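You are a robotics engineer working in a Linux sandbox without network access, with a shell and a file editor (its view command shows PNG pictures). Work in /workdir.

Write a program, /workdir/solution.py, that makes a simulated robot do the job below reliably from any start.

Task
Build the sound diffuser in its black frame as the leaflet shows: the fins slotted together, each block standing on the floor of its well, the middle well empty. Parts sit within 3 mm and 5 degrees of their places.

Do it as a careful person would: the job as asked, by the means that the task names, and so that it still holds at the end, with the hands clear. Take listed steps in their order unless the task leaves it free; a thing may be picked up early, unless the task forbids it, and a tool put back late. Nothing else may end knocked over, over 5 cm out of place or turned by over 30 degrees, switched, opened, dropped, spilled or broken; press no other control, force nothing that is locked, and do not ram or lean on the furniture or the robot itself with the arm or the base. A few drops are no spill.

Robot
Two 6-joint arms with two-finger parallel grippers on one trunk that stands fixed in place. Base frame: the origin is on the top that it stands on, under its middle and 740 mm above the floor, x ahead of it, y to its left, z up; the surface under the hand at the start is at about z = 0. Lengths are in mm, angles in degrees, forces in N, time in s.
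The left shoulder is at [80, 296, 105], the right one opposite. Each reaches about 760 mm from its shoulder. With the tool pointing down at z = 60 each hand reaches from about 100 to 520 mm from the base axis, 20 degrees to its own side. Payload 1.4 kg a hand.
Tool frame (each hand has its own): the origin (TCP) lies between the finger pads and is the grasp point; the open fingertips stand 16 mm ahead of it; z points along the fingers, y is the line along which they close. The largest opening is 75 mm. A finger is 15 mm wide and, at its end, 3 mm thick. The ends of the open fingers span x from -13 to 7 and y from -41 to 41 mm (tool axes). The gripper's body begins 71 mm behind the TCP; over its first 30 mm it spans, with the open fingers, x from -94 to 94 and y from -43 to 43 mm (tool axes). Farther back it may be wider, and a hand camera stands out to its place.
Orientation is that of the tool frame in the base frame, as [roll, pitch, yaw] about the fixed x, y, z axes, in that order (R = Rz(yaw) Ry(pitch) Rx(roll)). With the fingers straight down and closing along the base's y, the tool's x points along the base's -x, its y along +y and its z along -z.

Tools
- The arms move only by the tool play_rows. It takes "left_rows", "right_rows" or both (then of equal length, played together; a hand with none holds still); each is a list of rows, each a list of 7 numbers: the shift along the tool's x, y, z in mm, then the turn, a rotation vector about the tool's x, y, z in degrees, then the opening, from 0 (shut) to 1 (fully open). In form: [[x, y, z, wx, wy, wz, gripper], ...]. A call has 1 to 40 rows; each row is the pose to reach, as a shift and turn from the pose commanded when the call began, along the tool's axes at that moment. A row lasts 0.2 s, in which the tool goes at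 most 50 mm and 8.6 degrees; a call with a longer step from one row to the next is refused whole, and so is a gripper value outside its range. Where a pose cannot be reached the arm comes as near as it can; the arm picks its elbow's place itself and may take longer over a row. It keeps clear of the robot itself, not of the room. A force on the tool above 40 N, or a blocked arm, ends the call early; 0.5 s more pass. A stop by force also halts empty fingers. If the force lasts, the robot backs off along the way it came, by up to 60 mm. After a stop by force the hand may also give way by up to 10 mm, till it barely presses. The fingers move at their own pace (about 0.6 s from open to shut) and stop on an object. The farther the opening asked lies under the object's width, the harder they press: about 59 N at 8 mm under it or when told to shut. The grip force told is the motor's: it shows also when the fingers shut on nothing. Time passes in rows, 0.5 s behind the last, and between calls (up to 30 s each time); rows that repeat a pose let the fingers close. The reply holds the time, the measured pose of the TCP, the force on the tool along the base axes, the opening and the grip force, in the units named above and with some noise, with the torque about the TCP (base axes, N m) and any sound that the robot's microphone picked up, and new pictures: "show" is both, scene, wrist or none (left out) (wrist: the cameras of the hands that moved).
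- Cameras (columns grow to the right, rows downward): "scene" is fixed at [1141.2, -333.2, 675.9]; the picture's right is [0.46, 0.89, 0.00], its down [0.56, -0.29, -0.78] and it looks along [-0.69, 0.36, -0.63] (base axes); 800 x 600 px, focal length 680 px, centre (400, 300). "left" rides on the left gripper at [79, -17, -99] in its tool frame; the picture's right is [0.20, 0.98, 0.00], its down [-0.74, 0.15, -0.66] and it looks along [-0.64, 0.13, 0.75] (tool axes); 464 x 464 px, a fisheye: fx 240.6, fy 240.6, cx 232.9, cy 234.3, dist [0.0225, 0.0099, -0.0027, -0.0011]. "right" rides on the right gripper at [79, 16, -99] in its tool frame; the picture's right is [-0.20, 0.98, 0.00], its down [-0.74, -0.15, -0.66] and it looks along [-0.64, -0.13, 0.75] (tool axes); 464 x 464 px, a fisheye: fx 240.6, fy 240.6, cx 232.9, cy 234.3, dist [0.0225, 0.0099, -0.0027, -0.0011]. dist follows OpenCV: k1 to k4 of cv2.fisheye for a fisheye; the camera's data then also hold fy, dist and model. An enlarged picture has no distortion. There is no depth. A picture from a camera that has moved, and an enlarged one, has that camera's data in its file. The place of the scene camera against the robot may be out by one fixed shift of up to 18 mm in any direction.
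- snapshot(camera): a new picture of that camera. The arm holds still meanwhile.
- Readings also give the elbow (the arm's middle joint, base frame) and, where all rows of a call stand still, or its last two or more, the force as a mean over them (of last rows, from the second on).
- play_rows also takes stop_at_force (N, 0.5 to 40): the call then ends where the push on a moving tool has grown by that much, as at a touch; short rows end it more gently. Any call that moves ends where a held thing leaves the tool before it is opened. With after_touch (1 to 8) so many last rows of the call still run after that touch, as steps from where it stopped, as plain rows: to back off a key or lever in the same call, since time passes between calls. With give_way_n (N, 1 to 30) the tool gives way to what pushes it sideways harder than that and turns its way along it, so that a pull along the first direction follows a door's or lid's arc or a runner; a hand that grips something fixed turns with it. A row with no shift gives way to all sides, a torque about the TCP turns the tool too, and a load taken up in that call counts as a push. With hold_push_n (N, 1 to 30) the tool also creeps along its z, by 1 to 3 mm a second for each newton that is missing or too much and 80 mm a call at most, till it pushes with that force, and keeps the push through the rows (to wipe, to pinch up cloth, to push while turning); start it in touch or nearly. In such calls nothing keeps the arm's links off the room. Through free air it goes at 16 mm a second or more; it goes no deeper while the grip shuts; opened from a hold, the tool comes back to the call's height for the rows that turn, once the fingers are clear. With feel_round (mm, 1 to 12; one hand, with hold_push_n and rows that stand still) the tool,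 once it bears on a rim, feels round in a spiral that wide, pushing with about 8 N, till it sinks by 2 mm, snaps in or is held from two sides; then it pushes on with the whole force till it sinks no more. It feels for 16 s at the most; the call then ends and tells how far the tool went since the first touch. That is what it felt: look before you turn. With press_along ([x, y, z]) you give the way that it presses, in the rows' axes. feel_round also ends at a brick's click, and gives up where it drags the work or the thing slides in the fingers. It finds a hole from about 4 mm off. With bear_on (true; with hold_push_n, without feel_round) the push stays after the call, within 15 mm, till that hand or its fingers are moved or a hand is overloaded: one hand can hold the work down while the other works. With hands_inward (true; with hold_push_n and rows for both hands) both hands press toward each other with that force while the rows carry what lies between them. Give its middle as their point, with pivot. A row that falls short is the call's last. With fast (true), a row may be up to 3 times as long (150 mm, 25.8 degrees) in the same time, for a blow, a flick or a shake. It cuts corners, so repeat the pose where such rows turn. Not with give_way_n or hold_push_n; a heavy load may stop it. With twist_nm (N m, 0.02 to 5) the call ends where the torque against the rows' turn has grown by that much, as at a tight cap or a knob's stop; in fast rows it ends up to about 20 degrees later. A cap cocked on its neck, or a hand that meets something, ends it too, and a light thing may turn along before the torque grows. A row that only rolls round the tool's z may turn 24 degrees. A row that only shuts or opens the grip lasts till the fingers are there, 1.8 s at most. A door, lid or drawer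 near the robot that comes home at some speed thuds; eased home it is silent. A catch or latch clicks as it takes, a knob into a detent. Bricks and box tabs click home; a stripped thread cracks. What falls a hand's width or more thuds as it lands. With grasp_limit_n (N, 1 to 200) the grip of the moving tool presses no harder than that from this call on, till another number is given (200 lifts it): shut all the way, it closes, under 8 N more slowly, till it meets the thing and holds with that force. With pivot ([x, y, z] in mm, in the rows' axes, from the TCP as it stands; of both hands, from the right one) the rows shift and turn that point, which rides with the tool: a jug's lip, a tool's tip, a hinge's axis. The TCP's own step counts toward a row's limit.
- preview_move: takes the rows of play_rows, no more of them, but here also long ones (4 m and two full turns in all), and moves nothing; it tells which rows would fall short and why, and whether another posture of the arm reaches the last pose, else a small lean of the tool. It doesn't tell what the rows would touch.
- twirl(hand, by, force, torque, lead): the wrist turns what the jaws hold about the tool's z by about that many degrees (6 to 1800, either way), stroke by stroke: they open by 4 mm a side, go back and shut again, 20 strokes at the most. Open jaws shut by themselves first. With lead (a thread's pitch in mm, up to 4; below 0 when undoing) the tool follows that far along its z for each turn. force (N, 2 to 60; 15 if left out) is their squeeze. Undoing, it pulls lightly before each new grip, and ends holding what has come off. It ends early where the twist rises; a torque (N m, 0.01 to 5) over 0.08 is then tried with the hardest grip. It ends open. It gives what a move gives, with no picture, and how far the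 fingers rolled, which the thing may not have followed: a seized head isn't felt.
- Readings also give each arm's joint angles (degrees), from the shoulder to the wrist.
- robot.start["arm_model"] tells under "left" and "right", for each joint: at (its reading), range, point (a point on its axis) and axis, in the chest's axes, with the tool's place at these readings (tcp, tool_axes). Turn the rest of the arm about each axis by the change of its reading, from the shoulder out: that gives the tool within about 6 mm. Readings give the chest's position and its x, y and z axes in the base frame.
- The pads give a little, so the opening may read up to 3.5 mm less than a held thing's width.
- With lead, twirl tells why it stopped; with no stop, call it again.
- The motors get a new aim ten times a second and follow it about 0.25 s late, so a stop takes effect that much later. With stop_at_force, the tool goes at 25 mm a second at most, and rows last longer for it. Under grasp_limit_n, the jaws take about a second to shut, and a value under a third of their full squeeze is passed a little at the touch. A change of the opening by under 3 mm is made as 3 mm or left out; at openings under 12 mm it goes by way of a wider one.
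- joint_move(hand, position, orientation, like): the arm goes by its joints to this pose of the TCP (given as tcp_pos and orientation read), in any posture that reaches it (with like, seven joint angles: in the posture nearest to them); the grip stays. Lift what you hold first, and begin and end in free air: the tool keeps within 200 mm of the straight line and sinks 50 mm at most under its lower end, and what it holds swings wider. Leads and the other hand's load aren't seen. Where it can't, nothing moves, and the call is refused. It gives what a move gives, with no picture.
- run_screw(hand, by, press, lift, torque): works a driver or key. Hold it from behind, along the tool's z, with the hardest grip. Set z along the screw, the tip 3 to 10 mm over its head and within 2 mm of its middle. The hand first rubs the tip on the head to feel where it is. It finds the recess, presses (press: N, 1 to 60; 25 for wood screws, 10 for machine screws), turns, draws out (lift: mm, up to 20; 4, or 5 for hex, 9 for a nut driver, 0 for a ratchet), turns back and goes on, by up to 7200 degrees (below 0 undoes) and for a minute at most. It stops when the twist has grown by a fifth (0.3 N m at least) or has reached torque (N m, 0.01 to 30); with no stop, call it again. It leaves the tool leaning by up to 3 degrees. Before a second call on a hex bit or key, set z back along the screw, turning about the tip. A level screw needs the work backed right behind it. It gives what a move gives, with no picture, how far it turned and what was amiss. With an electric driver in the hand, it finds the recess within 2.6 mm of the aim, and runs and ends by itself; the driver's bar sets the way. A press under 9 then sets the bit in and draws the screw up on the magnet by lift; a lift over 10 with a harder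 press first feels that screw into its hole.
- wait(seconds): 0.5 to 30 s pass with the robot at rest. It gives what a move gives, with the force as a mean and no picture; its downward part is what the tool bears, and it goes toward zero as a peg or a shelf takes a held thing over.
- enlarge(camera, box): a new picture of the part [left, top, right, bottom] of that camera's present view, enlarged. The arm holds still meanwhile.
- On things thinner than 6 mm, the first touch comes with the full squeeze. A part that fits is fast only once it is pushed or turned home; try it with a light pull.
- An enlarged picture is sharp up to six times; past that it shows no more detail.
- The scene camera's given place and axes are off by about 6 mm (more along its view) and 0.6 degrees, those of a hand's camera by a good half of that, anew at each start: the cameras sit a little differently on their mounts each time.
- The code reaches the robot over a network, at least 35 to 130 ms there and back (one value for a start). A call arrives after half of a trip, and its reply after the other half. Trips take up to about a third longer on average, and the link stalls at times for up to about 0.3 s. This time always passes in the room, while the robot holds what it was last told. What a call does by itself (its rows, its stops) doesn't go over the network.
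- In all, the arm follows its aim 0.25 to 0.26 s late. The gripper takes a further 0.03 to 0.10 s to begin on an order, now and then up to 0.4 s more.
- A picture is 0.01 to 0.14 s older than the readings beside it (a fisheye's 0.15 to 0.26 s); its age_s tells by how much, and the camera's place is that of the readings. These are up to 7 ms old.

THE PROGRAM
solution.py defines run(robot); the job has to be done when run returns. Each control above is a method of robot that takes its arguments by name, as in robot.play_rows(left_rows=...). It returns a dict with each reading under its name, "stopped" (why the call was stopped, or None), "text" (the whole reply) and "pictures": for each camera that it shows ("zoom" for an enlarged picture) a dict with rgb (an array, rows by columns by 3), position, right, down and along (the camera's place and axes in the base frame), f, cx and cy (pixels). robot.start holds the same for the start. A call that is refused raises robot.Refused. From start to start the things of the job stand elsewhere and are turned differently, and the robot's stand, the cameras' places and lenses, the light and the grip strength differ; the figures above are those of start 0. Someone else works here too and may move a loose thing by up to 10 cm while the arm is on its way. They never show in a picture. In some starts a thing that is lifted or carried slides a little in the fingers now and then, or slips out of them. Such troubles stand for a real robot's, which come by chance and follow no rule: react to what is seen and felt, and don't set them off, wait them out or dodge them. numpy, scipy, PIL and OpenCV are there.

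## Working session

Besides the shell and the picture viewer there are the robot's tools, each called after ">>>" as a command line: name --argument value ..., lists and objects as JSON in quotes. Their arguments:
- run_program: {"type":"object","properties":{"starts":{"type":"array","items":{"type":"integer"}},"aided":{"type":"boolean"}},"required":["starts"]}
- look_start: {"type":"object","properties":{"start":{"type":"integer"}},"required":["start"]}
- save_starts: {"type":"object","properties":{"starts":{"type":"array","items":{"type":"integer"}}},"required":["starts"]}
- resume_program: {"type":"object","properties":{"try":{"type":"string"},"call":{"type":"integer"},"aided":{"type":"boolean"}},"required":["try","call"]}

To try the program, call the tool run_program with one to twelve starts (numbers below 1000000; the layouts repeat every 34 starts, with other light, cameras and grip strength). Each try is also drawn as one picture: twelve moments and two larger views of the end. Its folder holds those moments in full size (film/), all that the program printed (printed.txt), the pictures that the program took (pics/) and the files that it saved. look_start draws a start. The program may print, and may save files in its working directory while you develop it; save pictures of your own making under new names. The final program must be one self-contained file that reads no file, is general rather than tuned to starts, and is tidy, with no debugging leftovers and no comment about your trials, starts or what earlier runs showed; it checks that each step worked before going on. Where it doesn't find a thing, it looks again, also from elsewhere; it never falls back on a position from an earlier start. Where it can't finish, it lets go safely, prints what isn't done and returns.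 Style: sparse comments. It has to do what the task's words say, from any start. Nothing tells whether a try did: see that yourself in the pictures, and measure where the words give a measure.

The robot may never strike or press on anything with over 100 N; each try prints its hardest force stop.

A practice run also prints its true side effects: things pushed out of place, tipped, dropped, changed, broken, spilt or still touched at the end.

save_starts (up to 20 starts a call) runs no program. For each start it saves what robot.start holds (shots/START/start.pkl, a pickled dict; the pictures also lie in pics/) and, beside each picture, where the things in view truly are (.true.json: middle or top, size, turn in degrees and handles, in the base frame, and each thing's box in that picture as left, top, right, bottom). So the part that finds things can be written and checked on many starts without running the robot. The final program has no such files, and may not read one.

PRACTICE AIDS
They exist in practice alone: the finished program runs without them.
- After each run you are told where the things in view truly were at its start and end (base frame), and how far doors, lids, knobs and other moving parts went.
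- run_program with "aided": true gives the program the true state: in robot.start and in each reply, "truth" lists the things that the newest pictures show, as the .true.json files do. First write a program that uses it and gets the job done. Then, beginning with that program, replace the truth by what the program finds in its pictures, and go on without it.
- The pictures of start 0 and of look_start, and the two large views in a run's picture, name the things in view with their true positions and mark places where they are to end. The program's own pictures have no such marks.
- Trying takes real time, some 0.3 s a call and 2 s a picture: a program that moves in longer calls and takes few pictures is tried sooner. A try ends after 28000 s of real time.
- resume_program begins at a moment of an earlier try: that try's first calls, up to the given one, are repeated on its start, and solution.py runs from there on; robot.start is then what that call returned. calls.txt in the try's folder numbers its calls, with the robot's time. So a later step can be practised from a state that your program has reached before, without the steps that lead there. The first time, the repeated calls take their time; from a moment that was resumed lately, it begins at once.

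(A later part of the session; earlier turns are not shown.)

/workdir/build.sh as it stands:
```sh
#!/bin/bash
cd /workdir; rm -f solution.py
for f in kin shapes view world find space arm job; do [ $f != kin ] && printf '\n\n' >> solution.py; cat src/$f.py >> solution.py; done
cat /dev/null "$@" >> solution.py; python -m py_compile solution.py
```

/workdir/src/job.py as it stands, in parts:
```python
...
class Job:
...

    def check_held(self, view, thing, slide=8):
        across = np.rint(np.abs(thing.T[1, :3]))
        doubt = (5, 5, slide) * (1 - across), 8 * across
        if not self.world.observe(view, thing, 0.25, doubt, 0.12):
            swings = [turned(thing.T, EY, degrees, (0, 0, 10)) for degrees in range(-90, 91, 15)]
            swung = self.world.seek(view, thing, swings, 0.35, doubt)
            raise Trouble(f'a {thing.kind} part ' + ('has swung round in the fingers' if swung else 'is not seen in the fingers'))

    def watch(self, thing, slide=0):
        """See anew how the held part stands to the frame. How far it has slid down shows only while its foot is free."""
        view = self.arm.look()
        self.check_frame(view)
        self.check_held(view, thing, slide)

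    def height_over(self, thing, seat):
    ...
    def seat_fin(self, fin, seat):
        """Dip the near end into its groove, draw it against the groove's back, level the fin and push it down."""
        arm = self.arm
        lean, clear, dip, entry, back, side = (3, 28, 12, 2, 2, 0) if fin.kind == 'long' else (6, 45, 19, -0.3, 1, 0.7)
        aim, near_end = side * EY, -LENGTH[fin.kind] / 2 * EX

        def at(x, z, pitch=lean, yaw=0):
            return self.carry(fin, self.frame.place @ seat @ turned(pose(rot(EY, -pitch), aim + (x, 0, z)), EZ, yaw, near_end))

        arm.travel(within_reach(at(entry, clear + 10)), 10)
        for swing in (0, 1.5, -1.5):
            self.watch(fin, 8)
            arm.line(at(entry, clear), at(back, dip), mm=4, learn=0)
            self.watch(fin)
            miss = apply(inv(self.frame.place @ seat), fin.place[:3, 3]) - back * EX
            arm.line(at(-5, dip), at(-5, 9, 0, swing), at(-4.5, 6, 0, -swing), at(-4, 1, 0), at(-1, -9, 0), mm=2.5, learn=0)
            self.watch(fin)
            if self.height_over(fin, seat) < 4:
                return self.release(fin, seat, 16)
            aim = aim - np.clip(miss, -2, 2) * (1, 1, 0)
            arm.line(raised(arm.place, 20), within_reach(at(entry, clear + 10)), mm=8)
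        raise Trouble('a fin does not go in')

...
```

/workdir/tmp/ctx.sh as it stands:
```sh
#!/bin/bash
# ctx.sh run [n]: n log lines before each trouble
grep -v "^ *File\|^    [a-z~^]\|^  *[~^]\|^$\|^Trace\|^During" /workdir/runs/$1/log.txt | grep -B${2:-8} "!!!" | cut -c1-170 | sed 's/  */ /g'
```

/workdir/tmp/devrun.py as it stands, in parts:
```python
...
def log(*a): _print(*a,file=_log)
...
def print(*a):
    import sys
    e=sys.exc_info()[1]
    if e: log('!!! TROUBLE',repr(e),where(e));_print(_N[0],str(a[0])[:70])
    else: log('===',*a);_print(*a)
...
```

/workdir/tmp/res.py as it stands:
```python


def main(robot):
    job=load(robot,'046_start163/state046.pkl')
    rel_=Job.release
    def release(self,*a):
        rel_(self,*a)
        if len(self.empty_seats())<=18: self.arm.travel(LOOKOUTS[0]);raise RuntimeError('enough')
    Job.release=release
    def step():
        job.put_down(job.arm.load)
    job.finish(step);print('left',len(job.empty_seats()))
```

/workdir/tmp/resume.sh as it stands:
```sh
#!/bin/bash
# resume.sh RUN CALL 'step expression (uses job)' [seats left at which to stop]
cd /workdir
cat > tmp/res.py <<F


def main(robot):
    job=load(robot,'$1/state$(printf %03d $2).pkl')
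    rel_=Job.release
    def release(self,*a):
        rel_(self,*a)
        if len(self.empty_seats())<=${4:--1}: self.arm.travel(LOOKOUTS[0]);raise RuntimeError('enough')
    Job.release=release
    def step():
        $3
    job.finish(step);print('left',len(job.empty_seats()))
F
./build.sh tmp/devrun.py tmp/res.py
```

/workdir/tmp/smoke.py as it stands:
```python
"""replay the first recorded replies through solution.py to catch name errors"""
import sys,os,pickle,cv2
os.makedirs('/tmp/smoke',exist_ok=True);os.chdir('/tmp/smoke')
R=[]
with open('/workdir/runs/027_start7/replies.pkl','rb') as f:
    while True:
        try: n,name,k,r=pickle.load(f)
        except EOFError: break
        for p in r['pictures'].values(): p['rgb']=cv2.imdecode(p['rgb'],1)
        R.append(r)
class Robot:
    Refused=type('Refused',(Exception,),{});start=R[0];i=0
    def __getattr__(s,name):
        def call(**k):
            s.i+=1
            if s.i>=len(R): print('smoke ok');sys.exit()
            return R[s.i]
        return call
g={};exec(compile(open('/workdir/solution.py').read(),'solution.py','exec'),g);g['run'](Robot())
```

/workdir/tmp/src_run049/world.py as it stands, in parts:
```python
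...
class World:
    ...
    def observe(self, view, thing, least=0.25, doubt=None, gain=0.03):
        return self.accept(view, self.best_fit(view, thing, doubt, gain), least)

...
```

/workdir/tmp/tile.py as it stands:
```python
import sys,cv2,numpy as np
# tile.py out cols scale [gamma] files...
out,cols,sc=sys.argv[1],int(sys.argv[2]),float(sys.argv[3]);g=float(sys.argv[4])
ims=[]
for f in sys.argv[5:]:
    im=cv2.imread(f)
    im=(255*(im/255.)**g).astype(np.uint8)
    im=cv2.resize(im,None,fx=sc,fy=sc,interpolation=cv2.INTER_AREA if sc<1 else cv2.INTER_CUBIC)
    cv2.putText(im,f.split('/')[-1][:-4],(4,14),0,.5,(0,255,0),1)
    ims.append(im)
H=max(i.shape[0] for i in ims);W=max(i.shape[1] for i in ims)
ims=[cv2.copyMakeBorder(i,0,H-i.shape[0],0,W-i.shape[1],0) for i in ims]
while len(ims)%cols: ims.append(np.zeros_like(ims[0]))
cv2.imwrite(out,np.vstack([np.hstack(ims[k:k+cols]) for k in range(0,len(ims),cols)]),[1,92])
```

View /workdir/tmp/a.jpg

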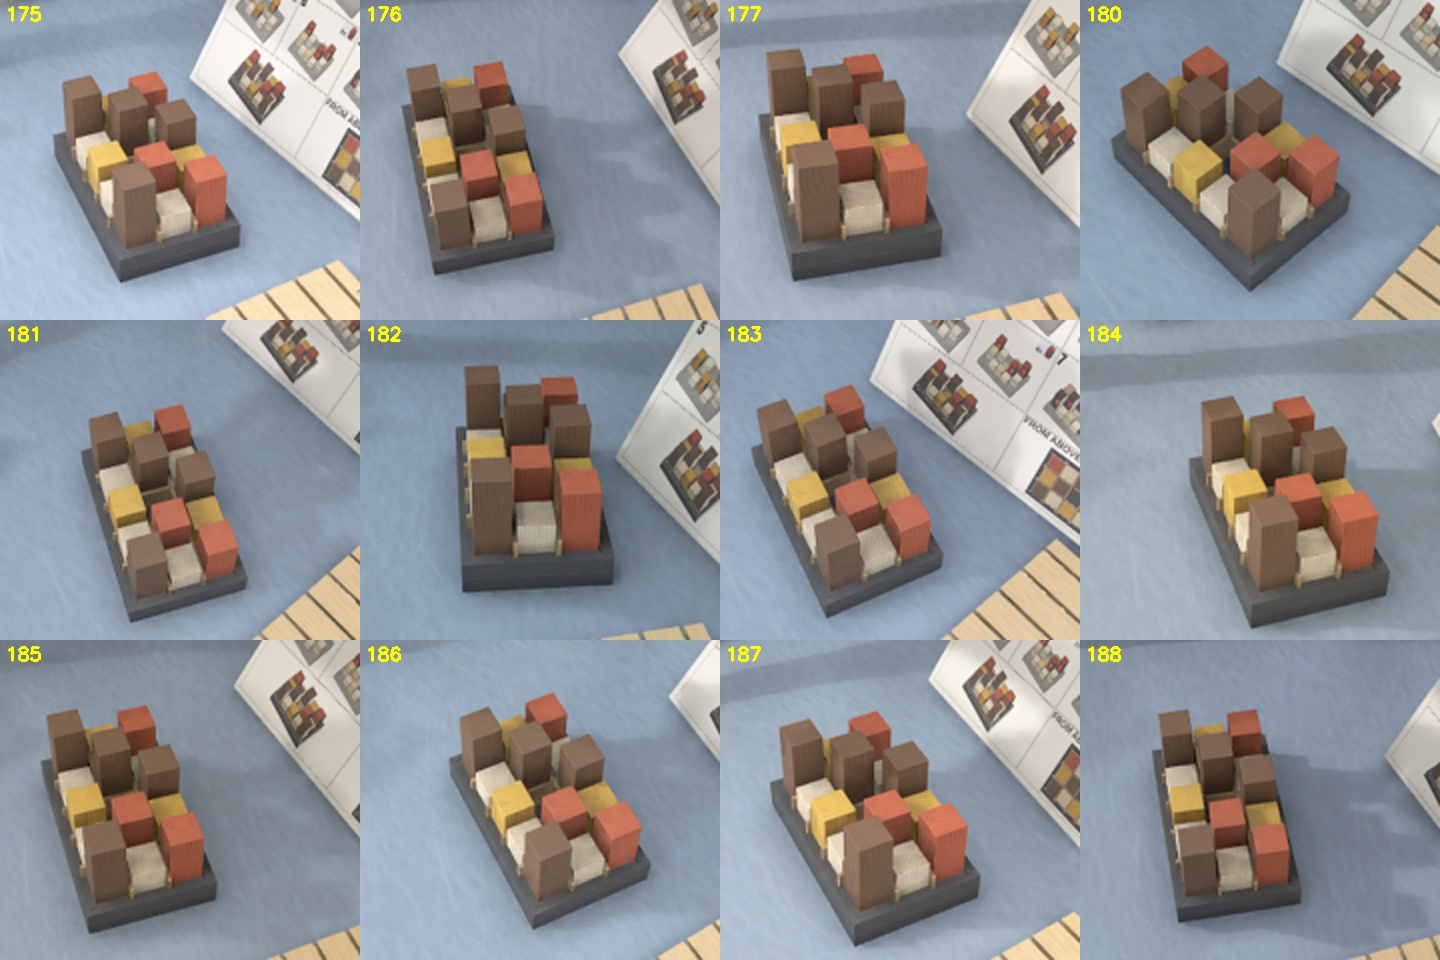

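```bash
cd /workdir && tmp/ctx.sh 049_start177 42 | head -45; echo ======; tmp/ctx.sh 049_start187 14 | head -16
```

```text
#107 t207 play_rows 10 F [-5.6 1.2 -0.8] gap 3.0 52.7 
 line to [ 554.58 -224.79 69.51] miss [ 1.34 -1.4 2.21] [-0.11 -0.44 -0.14]
#108 look at [ 556.04 -225.94 71.91]
 fit frame q0.45 n555 [-0.17 -0.92 0.56] [0.02 0.14 0.08]
 fit frame? q0.45 n555 [-0.17 -0.92 0.57] [0.03 0.13 0.09]
 fit short q0.32 n56 [-0.02 -0.42 0.04] [-0.18 -0.23 0.11]
 fit short? q0.36 n61 [-0.54 -2.54 -0.04] [-2.41 0.34 -0.12]
 REL near [ 0.7 0.74 14.4 ] far [ 0.03 0.65 27.57] roll -0.69
#109 t212 play_rows 17 F [ 5.3 -4. 7. ] gap 3.0 52.8 
 line to [ 554.99 -223.49 42.26] miss [ 0.58 2.7 13.49] [ 1.86 -0.69 -0.04]
#110 look at [ 555.69 -220.78 55.75]
 fit frame q0.54 n528 [-1.34 2.35 -0.75] [-0.16 0.14 0.28]
 fit frame? q0.54 n528 [-1.36 2.36 -0.76] [-0.17 0.14 0.29]
 fit short q0.35 n35 [ 0.11 -0.22 0.03] [-0.18 -0.03 0.09]
 fit short? q0.38 n35 [-0.42 -2.55 -0.34] [-3.82 0.68 -0.08]
 REL near [0.33 0.81 3.19] far [0.25 0.12 7.65] roll -0.47
#111 t215 play_rows 7 F [-8.3 1.8 -3.7] gap 3.0 53.4 
 line to [ 554.81 -224.29 105.53] miss [-1.88 1.65 -4.82] [-0.4 0.67 0.11]
#112 look at [ 552.93 -222.64 100.78]
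 fit frame q0.45 n721 [ 1.26 -1.17 0.85] [ 0.07 -0.06 -0.26]
 fit frame? q0.45 n722 [ 1.28 -1.18 0.86] [ 0.07 -0.07 -0.31]
 fit short q0.31 n63 [-0.21 -0.26 0.03] [-0.05 0.01 0.15]
 fit short? q0.35 n61 [-0.08 -0.86 -2.46] [-2.4 0.33 0.05]
 REL near [ 2.41 5.23 43.35] far [ 1.84 6.16 55.44] roll 0.64
#113 t218 play_rows 9 F [ 7.2 -3. 3.1] gap 2.9 52.9 
 line to [ 555.66 -223.64 69.51] miss [ 0.53 -0.73 2.53] [-0.06 -0.28 -0.03]
#114 look at [ 556.17 -224.42 72.14]
 fit frame q0.46 n550 [-0.45 0.33 0.33] [0.09 0.07 0. ]
 fit frame? q0.45 n557 [-0.47 0.35 0.34] [ 0.09 0.07 -0.02]
 fit short q0.34 n55 [-0.22 -0.4 0.27] [ 0.15 -0.24 0.17]
 fit short? q0.39 n62 [-0.74 -2.38 0.07] [-1.84 0.27 -0.01]
 REL near [ 0.65 0.58 14.82] far [-0.08 0.82 28.44] roll -0.49
#115 t224 play_rows 18 F [ 0.6 -1.8 7. ] gap 2.9 53.5 
 line to [ 556. -221.86 41.99] miss [ 0.09 1.05 15.83] [ 0.85 -0.9 0.07]
#116 look at [ 556.1 -220.8 57.83]
 fit frame q0.47 n573 [-0.74 1.27 -0.58] [-0.07 0.19 0.26]
 fit frame? q0.47 n573 [-0.75 1.26 -0.59] [-0.08 0.2 0.29]
 fit short q0.34 n41 [ 0.08 -0.24 -0.01] [ 0.12 -0.08 0.08]
 fit short? q0.38 n42 [-0.41 -2.47 -0.35] [-2.81 0.49 -0.17]
 REL near [-0.4 0.84 6.38] far [-0.42 0.49 8.79] roll -0.9
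#117 t227 play_rows 7 F [-12.1 3.5 -4.5] gap 2.9 53.2 
 line to [ 556.19 -223.05 105.28] miss [-2.24 1.61 -0.82] [-0.21 0.06 0.27]
!!! TROUBLE Trouble('a fin does not go in') finish:1679 work:1654 g:1789 fill_grooves:1612 seat_fin:1599
--
 fit maple q0.67 n79 [ 0.71 -0.22 -0.4 ] [0. 0.88 0.25]
======
 fit rack q0.46 n326 [ 0.23 -4.67 -0.23] [-0.17 -0.07 -0.13]
 fit long q0.39 n30 [-0.09 0.02 -0.08] [ 0.01 -0.01 0.14]
#40 t90 play_rows 7 F [-10.3 -7.6 -1.2] gap 25.8 0.1 
 line to [641.04 34.85 41.89] miss [-1.73 3.74 1.8 ] [ 0.22 -0.33 0.11]
#41 t92 play_rows 7 F [-6.1 -4.4 0.1] gap 25.8 0.1 
 line to [652.04 34.85 36.89] miss [0.7 1.19 1.34] [ 0.3 -0.21 -0.04]
 crept miss [0.7 1.19 1.34] [ 0.3 -0.21 -0.04] stretch 6.7
#42 t93 play_rows 1 F [2.6 1.7 1.3] gap 3.1 60.1 
#43 t97 play_rows 17 F [7.1 6.4 0. ] gap 3.1 59.9 
 line to [608.99 35.83 95.85] miss [-0.58 -2.81 -7.7 ] [-0.58 0.61 0.1 ]
#44 t102 play_rows 21 F [-1.5 0.8 4.4] gap 3.1 59.5 
#45 look at [ 377.97 -327.72 72.27]
 fit frame q0.18 n235 [2.09 0. 4.79] [-0.02 0.25 0.3 ]
 fit frame? q0.25 n232 [23.01 9.26 2.03] [-0.37 -0.1 0.08]
!!! TROUBLE Trouble('the frame is not where it was') finish:1679 work:1654 g:1789 fill_grooves:1609 check_frame:1234
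--
```

```bash
cd /workdir && tmp/ctx.sh 049_start187 42 | tail -43; cat tmp/t84.py; python tmp/t84.py 049 2>&1 | tail -20
```

```text
#107 t218 play_rows 6 F [1.2 0.1 1.8] gap 2.8 60.0 
 line to [ 466.85 -242.07 67.11] miss [-1.55 0.2 -1.5 ] [0.17 0.43 0.13]
#108 look at [ 465.3 -241.87 65.51]
 fit frame q0.56 n738 [-0.18 -0.19 -0.6 ] [-0.1 0.03 0.08]
 fit frame? q0.56 n738 [-0.22 -0.17 -0.58] [-0.09 0.02 0.09]
 fit long q0.66 n146 [ 0.08 -0.03 -0.31] [-0.08 -0.12 -0.28]
 fit long? q0.66 n148 [ 1.12 -0.23 0.04] [-0.45 -2.19 0.05]
 REL near [-0.02 0.07 6.01] far [-0.23 0.09 15.46] roll 0.14
#109 t223 play_rows 16 F [-0.5 -0.2 9.9] gap 2.8 59.8 
 line to [ 465.79 -241.82 46.41] miss [-0.42 0.49 17. ] [ 0.18 -1.34 0.24]
#110 look at [ 465.36 -241.25 63.4 ]
 fit frame q0.56 n746 [-0.3 -0.71 -1.16] [ 0.04 0.08 -0.14]
 fit frame? q0.56 n745 [-0.31 -0.72 -1.15] [ 0.04 0.08 -0.15]
 fit long q0.67 n144 [ 0.08 -0.04 -0.31] [-0.08 -0.12 -0.24]
 fit long? q0.65 n150 [ 1.1 -0.22 0.02] [-0.45 -2.25 0.08]
 REL near [-0.84 0.93 6.22] far [-0.91 2.13 11.51] roll 0.49
#111 t226 play_rows 5 F [ 0.3 0.2 -1.6] gap 2.8 59.9 
 line to [ 468.38 -242.9 93.35] miss [ 1.53 -0.08 1.1 ] [ 0.06 -0.06 -0.16]
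#112 look at [ 470.01 -242.95 94.45]
 fit frame q0.59 n678 [ 0.51 -0.34 1.52] [-0. 0.02 -0.1 ]
 fit frame? q0.59 n680 [ 0.5 -0.34 1.51] [ 0. 0.02 -0.1 ]
 fit long q0.64 n147 [ 0.1 -0.04 -0.3 ] [-0.09 -0.19 -0.18]
 fit long? q0.67 n149 [ 1.26 -0.27 0.13] [-0.5 -2.48 0.17]
 REL near [ 4.82 0.71 32.03] far [ 4.51 0.34 43.5 ] roll 0.07
#113 t229 play_rows 7 F [4. 0.8 0.5] gap 2.8 59.9 
 line to [ 468.66 -243.03 67.44] miss [0.03 0.14 4.83] [ 0.07 -0.36 -0.09]
#114 look at [ 468.6 -242.87 71.88]
 fit frame q0.57 n730 [-0.11 0.2 0.15] [-0.02 0.01 0. ]
 fit frame? q0.57 n729 [-0.11 0.21 0.15] [-0.01 0. 0.01]
 fit long q0.67 n147 [ 0.04 -0.03 -0.22] [-0.14 -0.15 -0.17]
 fit long? q0.68 n149 [ 1.16 -0.25 0.15] [-0.53 -2.33 0.16]
 REL near [ 4.04 0.25 10.06] far [ 3.67 -0.2 22.5 ] roll 0.15
#115 t234 play_rows 17 F [-1.7 0.1 9.8] gap 2.8 59.8 
 line to [ 467.62 -242.69 46.67] miss [-0.21 0.78 16.42] [-0.14 -0.99 0.11]
#116 look at [ 467.42 -242. 63.18]
 fit frame q0.56 n752 [-0.34 0.33 -1.31] [-0.01 0.09 0.11]
 fit frame? q0.56 n743 [-0.35 0.33 -1.3 ] [-0.01 0.08 0.11]
 fit long q0.66 n145 [ 0.08 -0.02 -0.26] [-0.08 -0.13 -0.22]
 fit long? q0.67 n148 [-0.62 0.23 0.25] [-0.25 -0.9 -0.1 ]
 REL near [1.35 0.43 6.43] far [ 1.31 0.36 10.78] roll 0.1
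#117 t237 play_rows 5 F [4.1 0.1 0.5] gap 2.8 59.5 
 line to [ 466.5 -242.3 93.56] miss [-0.69 -1.16 -0.65] [ 0.14 -0.19 -0.34]
!!! TROUBLE Trouble('a fin does not go in') finish:1679 work:1654 g:1789 fill_grooves:1612 seat_fin:1599
import sys,glob,re,collections
C=collections.defaultdict(collections.Counter)
for run in sys.argv[1:]:
  for d in sorted(glob.glob(f'/workdir/runs/{run}_start*')):
    key=None;n=0
    for l in open(d+'/log.txt'):
        m=re.match(r'=== fill_\w+ (\w+) \[\s*(\S+)\s+(\S+)',l)
        if m: key=m.groups();n=0
        if l.startswith('   REL'): n+=1
        if l.startswith('=== release') and key: C[key][n//3]+=1
        if 'does not go in' in l and l.startswith('!!!'): C[key]['X']+=1
for k,v in C.items(): print(*k,dict(v))
long 0. 20.5 {1: 12}
long 0. -20.5 {1: 12, 'X': 1}
short 61.5 0. {1: 12, 'X': 1}
short 20.5 0. {1: 12}
short -20.5 0. {1: 9, 2: 3}
short -61.5 0. {1: 12}
maple 82. 0. {1: 12}
maple 41. -41. {1: 12}
maple -41. 41. {1: 12}
maple -41. -41. {1: 12}
bamboo 41. 41. {1: 12}
bamboo 0. -41. {1: 12}
bamboo -82. 0. {1: 12}
padauk 82. 41. {1: 12}
padauk 41. 0. {1: 12}
padauk -82. 41. {1: 12}
walnut 82. -41. {1: 12}
walnut 0. 41. {1: 12}
walnut -41. 0. {1: 12}
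walnut -82. -41. {1: 12}
```

```bash
cd /workdir && python tmp/tile.py tmp/a.jpg 2 0.8 1 runs/049_start187/v{110,116}.jpg runs/049_start177/v{110,116}.jpg; grep -A40 "=== grip_middle" runs/049_start187/log.txt | sed -n '/#9[0-9] /,/#107/p' | cut -c1-150 | sed 's/  */ /g' | head -50
```

```text
#95 t199 play_rows 18 F [-5.7 1.3 -1.7] gap 13.2 0.0 
 line to [ 477.54 -343.37 36.8 ] miss [ 2.69 -1.61 0.73] [-0.19 -0.26 -0.02]
#96 t200 play_rows 1 F [-2.6 0.2 0.3] gap 2.8 59.6 
#97 look at [ 480.42 -344.86 37.82]
 fit frame q0.55 n441 [-0.75 0.98 -0.46] [0.1 0.13 0.14]
 fit frame? q0.56 n438 [-0.8 0.97 -0.42] [0.1 0.13 0.13]
 seek long True 45 46 45 46 59 59 59 59 49 49 49 from [ 5.77 0. 37.39] to [ 4.3 0.03 36.77] [ -0.03 -169.61 0.05]
#98 t203 play_rows 3 F [-0.2 0.5 -3.6] gap 2.8 60.1 
 line to [ 480.86 -345.22 68.46] miss [ 2.56 0.32 -0.51] [ 0.14 -0.3 -0.18]
#99 t204 play_rows 5 F [5.7 0.2 0.9] gap 2.8 60.2 
#100 look at [ 469.33 -241.41 92.63]
 fit frame q0.59 n679 [-0.32 -0.26 0.78] [-0.05 0.03 -0.03]
 fit frame? q0.58 n681 [-0.3 -0.26 0.78] [-0.05 0.02 -0.03]
 fit long q0.67 n149 [-0.13 0.07 0.1 ] [0.23 0.06 0.06]
 fit long? q0.66 n151 [-0.26 0.09 0.04] [0.25 0.32 0.02]
 REL near [ 3.91 1.71 32.19] far [ 3.67 1.8 42.17] roll 0.39
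#101 t208 play_rows 7 F [ 0.7 -0.4 4. ] gap 2.8 60.3 
 line to [ 467.26 -242.26 66.72] miss [0.01 0.13 0.4 ] [ 0.14 -0.15 -0.15]
#102 look at [ 467.4 -242.04 67.13]
 fit frame q0.58 n741 [-0.27 0.45 -0.43] [-0.04 0.07 0.02]
 fit frame? q0.57 n738 [-0.27 0.46 -0.42] [-0.04 0.06 0.03]
 fit long q0.68 n149 [-0.1 0. 0.05] [-0.01 0.06 -0.04]
 fit long? q0.69 n148 [-0.17 0.02 0.02] [ 0. 0.17 -0.05]
 REL near [2.58 0.38 7.11] far [ 2.27 -0.47 18.48] roll 0.19
#103 t212 play_rows 15 F [-2.4 0.1 9.2] gap 2.8 59.6 
 line to [ 466.15 -241.81 45.88] miss [ 0.12 -0.77 17.4 ] [-0.48 -1.39 -0.13]
#104 look at [ 466.27 -242.58 63.38]
 fit frame q0.56 n748 [-0.2 -0.62 -0.98] [ 0.1 0.14 -0.06]
 fit frame? q0.56 n748 [-0.2 -0.63 -0.98] [ 0.11 0.14 -0.07]
 fit long q0.66 n145 [-0.07 -0.04 -0.38] [-0.18 -0.06 -0.46]
 fit long? q0.65 n149 [ 1.44 -0.35 -0.01] [-0.65 -2.85 -0.03]
 REL near [0.3 0.13 6.32] far [ 0.22 -0.65 11.99] roll -0.25
#105 t215 play_rows 5 F [4.3 0.7 0.3] gap 2.8 60.0 
 line to [ 466.62 -242.24 92.92] miss [ 1.59 -0.1 -0.83] [-0.03 -0.32 0.07]
#106 look at [ 468.2 -242.37 91.79]
 fit frame q0.59 n682 [0.45 0.49 1.47] [ 0.04 -0.07 0.11]
 fit frame? q0.59 n683 [0.45 0.49 1.46] [ 0.03 -0.07 0.13]
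 fit long q0.64 n149 [ 0.12 -0.05 -0.42] [-0.11 -0.21 -0.29]
 fit long? q0.66 n150 [ 1.32 -0.27 -0.03] [-0.51 -2.62 0.09]
 REL near [ 3.21 -0.1 29.36] far [ 2.85 -0.35 41.68] roll -0.01
--
=== grip_middle ('long', array([ 480.58, -343.95, 0. ])) [ 0. -20.5 18. ]
#137 t278 play_rows 1 F [ 4.6 -1.2 0.4] gap 30.5 0.0 
#138 look at [ 477.24 -343.7 74.99]
 fit long q0.57 n196 [ 0.02 -0.19 1.15] [-0.06 0.05 0.39]
 fit long? q0.57 n196 [ 0.02 -0.2 1.15] [-0.06 0.04 0.39]
#139 t281 play_rows 9 F [-4.1 1.3 0.1] gap 30.5 0.0 
 line to [ 476.75 -343.59 36.8 ] miss [-0.97 -1.32 0.89] [-0.08 -0.15 -0.04]
#140 t282 play_rows 1 F [-4.6 0.7 -0.8] gap 2.8 59.8 
#141 look at [ 477.97 -345.15 37.3 ]
```

View /workdir/tmp/a.jpg

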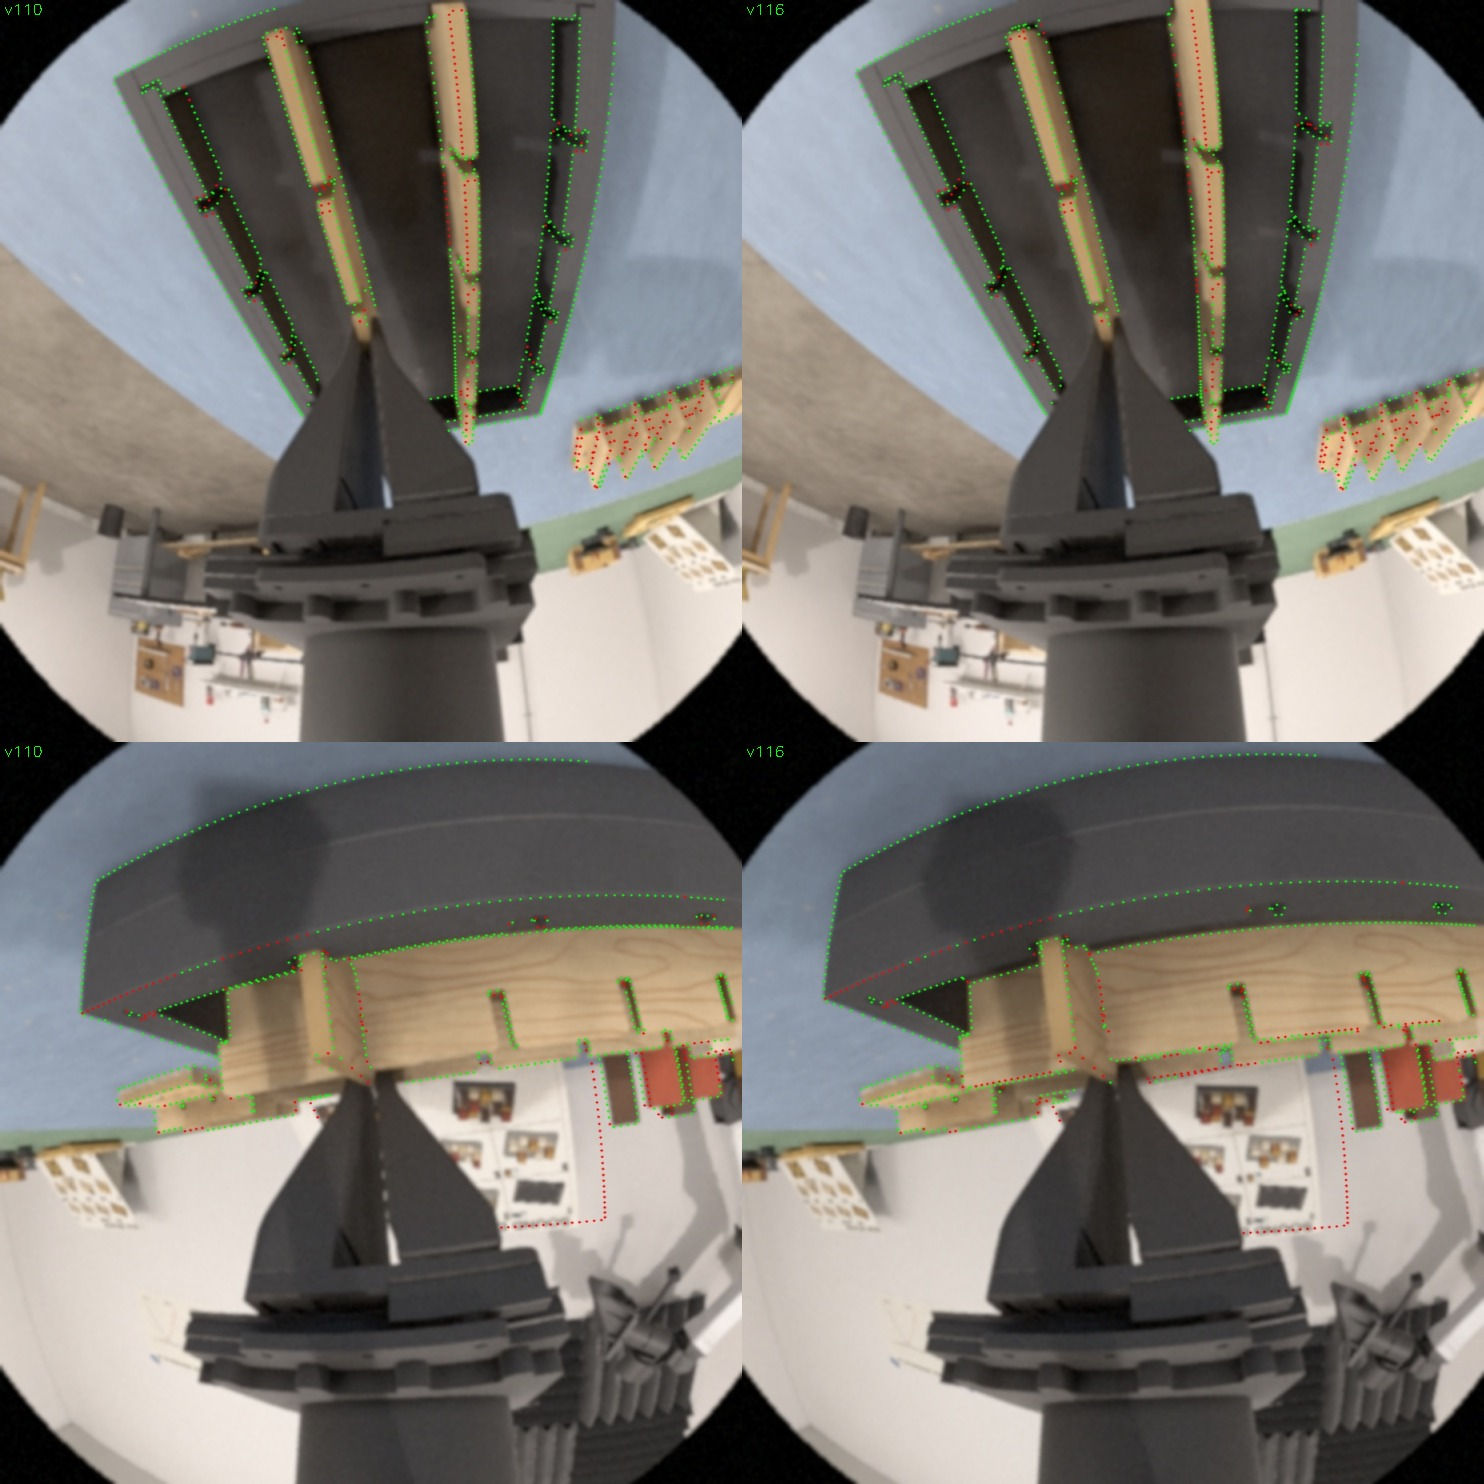

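```bash
cd /workdir && cat > tmp/t92.py <<'E'
import glob,re,os
n=0;seen=set()
for d in sorted(glob.glob('/workdir/runs/0[2-9]*_start*')):
    if not os.path.exists(d+'/log.txt'): continue
    L=open(d+'/log.txt').read().split('\n')
    if not any(l.startswith('#1 ') for l in L) or any('DEV DROP' in l for l in L): continue
    n+=1;ctx=kind='';k=0
    for i,l in enumerate(L):
        m=re.match(r'=== (fill_\w+) (\w+)',l)
        if m: kind=m.group(2)
        m=re.match(r'=== (\w+)',l)
        if m and m.group(1) not in('saved',): ctx=m.group(1)
        if l.startswith('#') and 'left the tool' in l:
            nxt=next((x for x in L[i:] if x.startswith('=== survey')),'')
            done=any('is built' in x for x in L)
            print(os.path.basename(d),kind,ctx,re.sub(r' F.*stopped','',l)[:50],'|',re.sub(r'\s+',' ',nxt[18:90].split('frame')[0]),done)
print(n)
E
python tmp/t92.py
```

```text
025_start2  fill #28 t60 play_rows 7  in row 5 (right hand): the he | t', 4), ('maple', 4), ('walnut', 4), ('bamboo', 3), ('padauk', 3), ('lon False
026_start1  fill #49 t92 play_rows 18  in row 6 (right hand): the h | t', 4), ('maple', 4), ('walnut', 4), ('bamboo', 3), ('padauk', 3), ('lon False
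026_start1  fill #65 t121 play_rows 18  in row 6 (right hand): the  | t', 4), ('maple', 4), ('walnut', 4), ('bamboo', 3), ('padauk', 3), ('lon False
026_start1  fill #81 t150 play_rows 18  in row 7 (right hand): the  | t', 4), ('maple', 4), ('walnut', 4), ('bamboo', 3), ('padauk', 3), ('lon False
026_start2  fill #69 t138 play_rows 16  in row 12 (right hand): the | t', 4), ('maple', 4), ('walnut', 4), ('bamboo', 3), ('padauk', 3), ('lon False
031_start0 maple fill_well #222 t417 play_rows 2  in row 2 (right hand): the  |  [] not upright []  False
031_start0 walnut fill_well #394 t775 play_rows 2  in row 2 (right hand): the  |  [] not upright []  False
031_start0 walnut fill_well #410 t808 play_rows 2  in row 2 (right hand): the  |  False
031_start3 padauk fill_well #351 t680 play_rows 18  in row 10 (right hand): th |  [] not upright [('padauk', array([246.82, -85.63, 18. ]))]  False
031_start4 walnut fill_well #339 t642 play_rows 32  in row 31 (right hand): th |  ['walnut'] not upright []  False
035_start1 long pull_fin #78 t154 play_rows 35  in row 8 (right hand): the  |  ['padauk'] not upright [('bamboo', array([289.09, -38.38, 18. ]))] fr False
035_start1 long pull_fin #93 t191 play_rows 35  in row 12 (right hand): the |  [] not upright []  False
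035_start2 long pull_fin #88 t181 play_rows 5  in row 5 (right hand): the h |  ['long'] not upright []  False
035_start7 short pull_fin #200 t409 play_rows 29  in row 8 (right hand): the |  [] not upright []  False
035_start7 short pull_fin #216 t446 play_rows 30  in row 5 (right hand): the |  [] not upright []  False
037_start7 short draw_fin #207 t418 play_rows 21  in row 7 (right hand): the |  ['short'] not upright []  False
038_start131 bamboo fill_well #281 t572 play_rows 26  in row 1 (right hand): the |  [] not upright []  True
039_start138 padauk fill_well #308 t640 play_rows 31  in row 1 (right hand): the |  [] not upright []  True
039_start139 padauk fill_well #315 t644 play_rows 2  in row 2 (right hand): the  |  [] not upright []  True
039_start143 bamboo fill_well #298 t609 play_rows 26  in row 4 (right hand): the |  [] not upright [('bamboo', array([ 293.15, -130.78, 18. ]))]  False
039_start146 bamboo fill_well #273 t559 play_rows 40  in row 26 (right hand): th |  [] not upright [('bamboo', array([ 502.78, -108.82, 18. ]))]  False
039_start146 bamboo put_block #1135 t1773 play_rows 3  in row 3 (right hand): th |  [] not upright [('bamboo', array([ 503.58, -107.96, 18. ])), ('padau False
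039_start146 bamboo put_block #1224 t1912 play_rows 7  in row 5 (right hand): th |  [] not upright [('bamboo', array([ 503.54, -108.18, 18. ])), ('padau False
039_start146 bamboo set_aside #1390 t2148 play_rows 2  in row 2 (right hand): th |  [] not upright [('bamboo', array([ 503.45, -108.08, 18. ])), ('padau False
039_start146 bamboo set_aside #1456 t2248 play_rows 2  in row 2 (right hand): th |  [] not upright [('bamboo', array([ 503.42, -108.05, 18. ])), ('padau False
039_start146 bamboo set_aside #1912 t2886 play_rows 2  in row 2 (right hand): th |  [] not upright [('bamboo', array([ 503.41, -108.07, 18. ])), ('padau False
039_start146 bamboo put_block #2709 t4007 play_rows 1  in row 1 (right hand): th |  [] not upright [('bamboo', array([ 503.55, -107.78, 18. ])), ('padau False
039_start146 bamboo put_block #2986 t4425 play_rows 3  in row 1 (right hand): th |  [] not upright [('bamboo', array([ 503.29, -108.08, 18. ]))]  False
039_start146 bamboo set_aside #3172 t4700 play_rows 2  in row 2 (right hand): th |  False
039_start149 long draw_fin #71 t140 play_rows 19  in row 7 (right hand): the  |  ['long'] not upright []  False
045_start153 bamboo fill_well #249 t485 play_rows 29  in row 11 (right hand): th |  [] not upright [('bamboo', array([ 54.39, -134.92, 18. ]))]  True
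045_start179 long put_block #25 t59 play_rows 5  in row 5 (right hand): the he |  [] not upright []  True
046_start162 long put_block #15 t38 play_rows 17  in row 6 (right hand): the h |  [] not upright [('maple', array([ 360.24, -271.08, 18. ]))]  True
046_start168 long draw_fin #81 t157 play_rows 24  in row 12 (right hand): the |  ['long'] not upright []  True
046_start168 walnut fill_well #392 t784 play_rows 2  in row 2 (right hand): the  |  [] not upright []  True
046_start171 walnut fill_well #329 t654 play_rows 2  in row 2 (right hand): the  |  [] not upright []  True
046_start171 walnut fill_well #360 t722 play_rows 2  in row 2 (right hand): the  |  [] not upright []  True
046_start172 walnut fill_well #345 t734 play_rows 2  in row 2 (right hand): the  |  [] not upright [('walnut', array([116.92, 116.46, 18. ]))]  False
049_start177 maple fill_well #261 t505 play_rows 21  in row 5 (right hand): the |  [] not upright [('maple', array([ 128.49, -207.04, 18. ]))]  True
049_start182 walnut fill_well #333 t678 play_rows 2  in row 2 (right hand): the  |  [] not upright []  True
049_start184 maple fill_well #241 t486 play_rows 29  in row 1 (right hand): the |  [] not upright []  True
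049_start186 walnut fill_well #331 t666 play_rows 36  in row 4 (right hand): the |  [] not upright [('walnut', array([198.44, -65.36, 18. ]))]  True
112
```

```bash
cd /workdir && python - <<'E'
p='src/job.py';s=open(p).read()
s=s.replace('''    def check_held(self, view, thing, slide=8):
        across''','''    def check_held(self, view, thing, slide=8):
        """See where the held part sits in the fingers. A shift is believed the sooner, the more has failed."""
        across''') if 0 else s
s=s.replace("def check_held(self, view, thing, slide=8):","def check_held(self, view, thing, slide=8, gain=0.12):")
s=s.replace("if not self.world.observe(view, thing, 0.25, doubt, 0.12):","if not self.world.observe(view, thing, 0.25, doubt, gain):")
s=s.replace("def watch(self, thing, slide=0):","def watch(self, thing, slide=0, gain=0.12):")
s=s.replace("        self.check_held(view, thing, slide)\n","        self.check_held(view, thing, slide, gain)\n")
s=s.replace('''        for swing in (0, 1.5, -1.5):
            self.watch(fin, 8)
''','''        for swing, gain in ((0, 0.12), (1.5, 0.12), (-1.5, 0.01), (0, 0.01)):
            self.watch(fin, 8, gain)
''')
open(p,'w').write(s)
E
ls runs/049_start187/state* runs/049_start177/state* | tr '\n' ' '; grep -n "=== saved\|=== fill_grooves" runs/049_start187/log.txt | head -12;  grep -n "=== saved\|=== fill_grooves" runs/049_start177/log.txt | head -12
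```

```text
runs/049_start177/state009.pkl runs/049_start177/state053.pkl runs/049_start177/state083.pkl runs/049_start177/state117.pkl runs/049_start177/state127.pkl runs/049_start177/state148.pkl runs/049_start177/state177.pkl runs/049_start177/state211.pkl runs/049_start177/state240.pkl runs/049_start177/state255.pkl runs/049_start177/state261.pkl runs/049_start177/state272.pkl runs/049_start177/state287.pkl runs/049_start177/state302.pkl runs/049_start177/state317.pkl runs/049_start177/state332.pkl runs/049_start177/state347.pkl runs/049_start177/state362.pkl runs/049_start177/state377.pkl runs/049_start177/state392.pkl runs/049_start177/state407.pkl runs/049_start177/state422.pkl runs/049_start177/state437.pkl runs/049_start177/state452.pkl runs/049_start177/state467.pkl runs/049_start187/state009.pkl runs/049_start187/state045.pkl runs/049_start187/state055.pkl runs/049_start187/state084.pkl runs/049_start187/state117.pkl runs/049_start187/state131.pkl runs/049_start187/state152.pkl runs/049_start187/state177.pkl runs/049_start187/state202.pkl runs/049_start187/state227.pkl runs/049_start187/state253.pkl runs/049_start187/state268.pkl runs/049_start187/state283.pkl runs/049_start187/state298.pkl runs/049_start187/state313.pkl runs/049_start187/state328.pkl runs/049_start187/state343.pkl runs/049_start187/state358.pkl runs/049_start187/state373.pkl runs/049_start187/state388.pkl runs/049_start187/state403.pkl runs/049_start187/state418.pkl runs/049_start187/state433.pkl runs/049_start187/state448.pkl runs/049_start187/state463.pkl 65:=== saved 9 survey
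66:=== fill_grooves long [ 0.  20.5 18. ]
141:=== saved 45 trouble
203:=== saved 55 survey
213:=== fill_grooves long [ 0.  20.5 18. ]
278:=== saved 84 in
279:=== fill_grooves long [  0.  -20.5  18. ]
385:=== saved 117 trouble
483:=== saved 131 survey
493:=== fill_grooves long [  0.  -20.5  18. ]
542:=== saved 152 in
543:=== fill_grooves short [61.5  0.  18. ]
63:=== saved 9 survey
64:=== fill_grooves long [ 0.  20.5 18. ]
168:=== saved 53 in
169:=== fill_grooves long [  0.  -20.5  18. ]
245:=== saved 83 in
246:=== fill_grooves short [61.5  0.  18. ]
354:=== saved 117 trouble
413:=== saved 127 survey
423:=== fill_grooves short [61.5  0.  18. ]
472:=== saved 148 in
473:=== fill_grooves short [20.5  0.  18. ]
548:=== saved 177 in
```

```bash
cd /workdir && tmp/resume.sh 049_start187 117 'job.seat_fin(job.arm.load, job.empty_seats()[0][1])' 18 && tail -12 solution.py
```

```text
def main(robot):
    job=load(robot,'049_start187/state117.pkl')
    rel_=Job.release
    def release(self,*a):
        rel_(self,*a)
        if len(self.empty_seats())<=18: self.arm.travel(LOOKOUTS[0]);raise RuntimeError('enough')
    Job.release=release
    def step():
        job.seat_fin(job.arm.load, job.empty_seats()[0][1])
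    job.finish(step);print('left',len(job.empty_seats()))
```

>>> resume_program --try "049_start187" --call 117

```text
start 187: the program ran to its end; ended at 276 s after 23 calls; force stops 0; side effects: none; picture: runs/050_start187/film.png
truly, at the start (base frame, mm): diffuser frame middle [521.0, -17.0, 18.0], turned 2.0 degrees; long fin middle [760.0, 37.0, 22.0], turned 0.0 degrees; long fin middle [760.0, 75.0, 22.0], turned 0.0 degrees; short fin middle [760.0, -115.0, 22.0], turned 0.0 degrees; short fin middle [760.0, -77.0, 22.0], turned 0.0 degrees; short fin middle [760.0, -39.0, 22.0], turned 0.0 degrees; short fin middle [760.0, -1.0, 22.0], turned 0.0 degrees; maple diffuser block middle [416.0, -201.0, 25.0], turned 13.0 degrees; maple diffuser block middle [324.0, -176.0, 25.0], turned -3.0 degrees; maple diffuser block middle [158.0, -156.0, 25.0], turned 27.0 degrees; maple diffuser block middle [332.0, -20.0, 25.0], turned 32.0 degrees; bamboo diffuser block middle [262.0, -36.0, 34.0], turned 15.0 degrees; bamboo diffuser block middle [201.0, -45.0, 34.0], turned 8.0 degrees; bamboo diffuser block middle [103.0, -73.0, 34.0], turned -20.0 degrees; padauk diffuser block middle [322.0, 54.0, 43.0], turned -20.0 degrees; padauk diffuser block middle [254.0, 31.0, 43.0], turned -1.0 degrees
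truly, at the end (base frame, mm): diffuser frame middle [479.0, -220.0, 18.0], turned -13.0 degrees; long fin middle [483.0, -200.0, 35.0], turned -13.0 degrees; long fin middle [474.0, -240.0, 35.0], turned -13.0 degrees; short fin middle [760.0, -115.0, 22.0], turned 0.0 degrees; short fin middle [760.0, -77.0, 22.0], turned 0.0 degrees; short fin middle [760.0, -39.0, 22.0], turned 0.0 degrees; short fin middle [760.0, -1.0, 22.0], turned 0.0 degrees; maple diffuser block middle [240.0, -131.0, 25.0], turned 43.0 degrees; maple diffuser block middle [324.0, -176.0, 25.0], turned -3.0 degrees; maple diffuser block middle [158.0, -156.0, 25.0], turned 27.0 degrees; maple diffuser block middle [332.0, -20.0, 25.0], turned 32.0 degrees; bamboo diffuser block middle [262.0, -36.0, 34.0], turned 15.0 degrees; bamboo diffuser block middle [201.0, -45.0, 34.0], turned 8.0 degrees; bamboo diffuser block middle [103.0, -73.0, 34.0], turned -20.0 degrees; padauk diffuser block middle [322.0, 54.0, 43.0], turned -20.0 degrees; padauk diffuser block middle [254.0, 31.0, 43.0], turned -1.0 degrees
140 END
```

```bash
cd /workdir && grep "REL\|fit long\|!!!\|===" runs/050_start187/log.txt | sed 's/  */ /g' | cut -c1-120
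```

```text
 fit long q0.62 n148 [ 0.11 -0.04 -0.28] [-0.09 -0.2 -0.17]
 fit long? q0.65 n149 [ 1.28 -0.27 0.18] [-0.5 -2.51 0.18]
 REL near [ 2.63 -0.63 30.2 ] far [ 2.31 -1.26 41.74] roll -0.14
 fit long q0.68 n145 [ 0.04 -0.02 -0.19] [-0.09 -0.13 -0.2 ]
 fit long? q0.66 n148 [ 0.93 -0.19 0.11] [-0.42 -1.95 0.08]
 REL near [2.52 0.18 6.12] far [ 2.19 -0.04 17.78] roll 0.04
 fit long q0.68 n144 [ 0.1 -0.03 -0.23] [-0.08 -0.14 -0.21]
 fit long? q0.66 n149 [ 1.09 -0.23 0.05] [-0.44 -2.13 0.08]
 REL near [-0.78 0.92 6.33] far [-0.83 1.59 10.91] roll 0.17
 fit long q0.64 n147 [ 0.09 -0.04 -0.23] [-0.09 -0.18 -0.15]
 fit long? q0.66 n149 [ 1.18 -0.25 0.24] [-0.48 -2.33 0.18]
 REL near [ 2.95 -0.92 32.23] far [ 2.58 -1.67 44.6 ] roll -0.03
 fit long q0.66 n147 [ 0.03 -0.02 -0.17] [-0.08 -0.13 -0.14]
 fit long? q0.66 n149 [ 0.57 -0.12 0.05] [-0.32 -1.46 0.06]
 REL near [ 4.09 -0.34 6.02] far [ 3.72 -1.31 18.44] roll 0.02
 fit long q0.66 n144 [ 0.03 -0.01 -0.15] [-0.06 -0.12 -0.15]
 fit long? q0.67 n150 [-0.86 0.27 0.23] [-0.14 -0.39 -0.11]
 REL near [1.39 0.84 5.54] far [ 1.31 -0.65 11.28] roll 0.27
 fit long q0.63 n146 [-0.01 -0.02 -0.15] [-0.04 -0.15 -0.09]
 fit long? q0.65 n149 [ 1.01 -0.2 0.29] [-0.37 -2.03 0.2 ]
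 REL near [ 0.97 -0.71 27.88] far [ 0.23 0.03 45.58] roll -0.35
 fit long q0.67 n146 [-0.06 -0.02 0.01] [0.04 0.11 0.1 ]
 fit long? q0.66 n146 [-0.11 -0.02 -0.01] [0.03 0.15 0.1 ]
 REL near [-0.27 0.9 5.47] far [-0.53 2.41 15.67] roll -0.32
 fit long q0.58 n149 [-0.18 0.08 0.21] [0.23 0.39 0.25]
 fit long? q0.60 n147 [-0.88 0.24 0. ] [0.44 1.57 0.11]
 REL near [-0.45 0.4 0.24] far [-0.46 -0.31 2.2 ] roll 0.5
=== release ('long', array([ 468.35, -241.88, 19.22])) [ 0. -20.5 18. ]
 fit long q0.67 n146 [-0.36 0.11 0.58] [ 0.31 0.02 -0.01]
 fit long? q0.68 n146 [-0.35 0.18 1.35] [ 0.24 -0.12 -0. ]
=== saved 139 in
!!! END RuntimeError('enough') main:1844 finish:1678 step:1843 seat_fin:1596 release:1840
!!! TROUBLE RuntimeError('enough') main:1844 finish:1678 step:1843 seat_fin:1596 release:1840
```

```bash
cd /workdir && ./build.sh tmp/devrun.py && python tmp/smoke.py && python tmp/mock.py 038_start121/state009.pkl; tail -1 solution.py | cut -c1-60
```

```text
smoke ok
038_start121/state009.pkl ok 253 639 cpu 17 [ 1. 13.]
    job.take_block(b,p,pl);job.arm.travel(job.carry(b,T),24)
```

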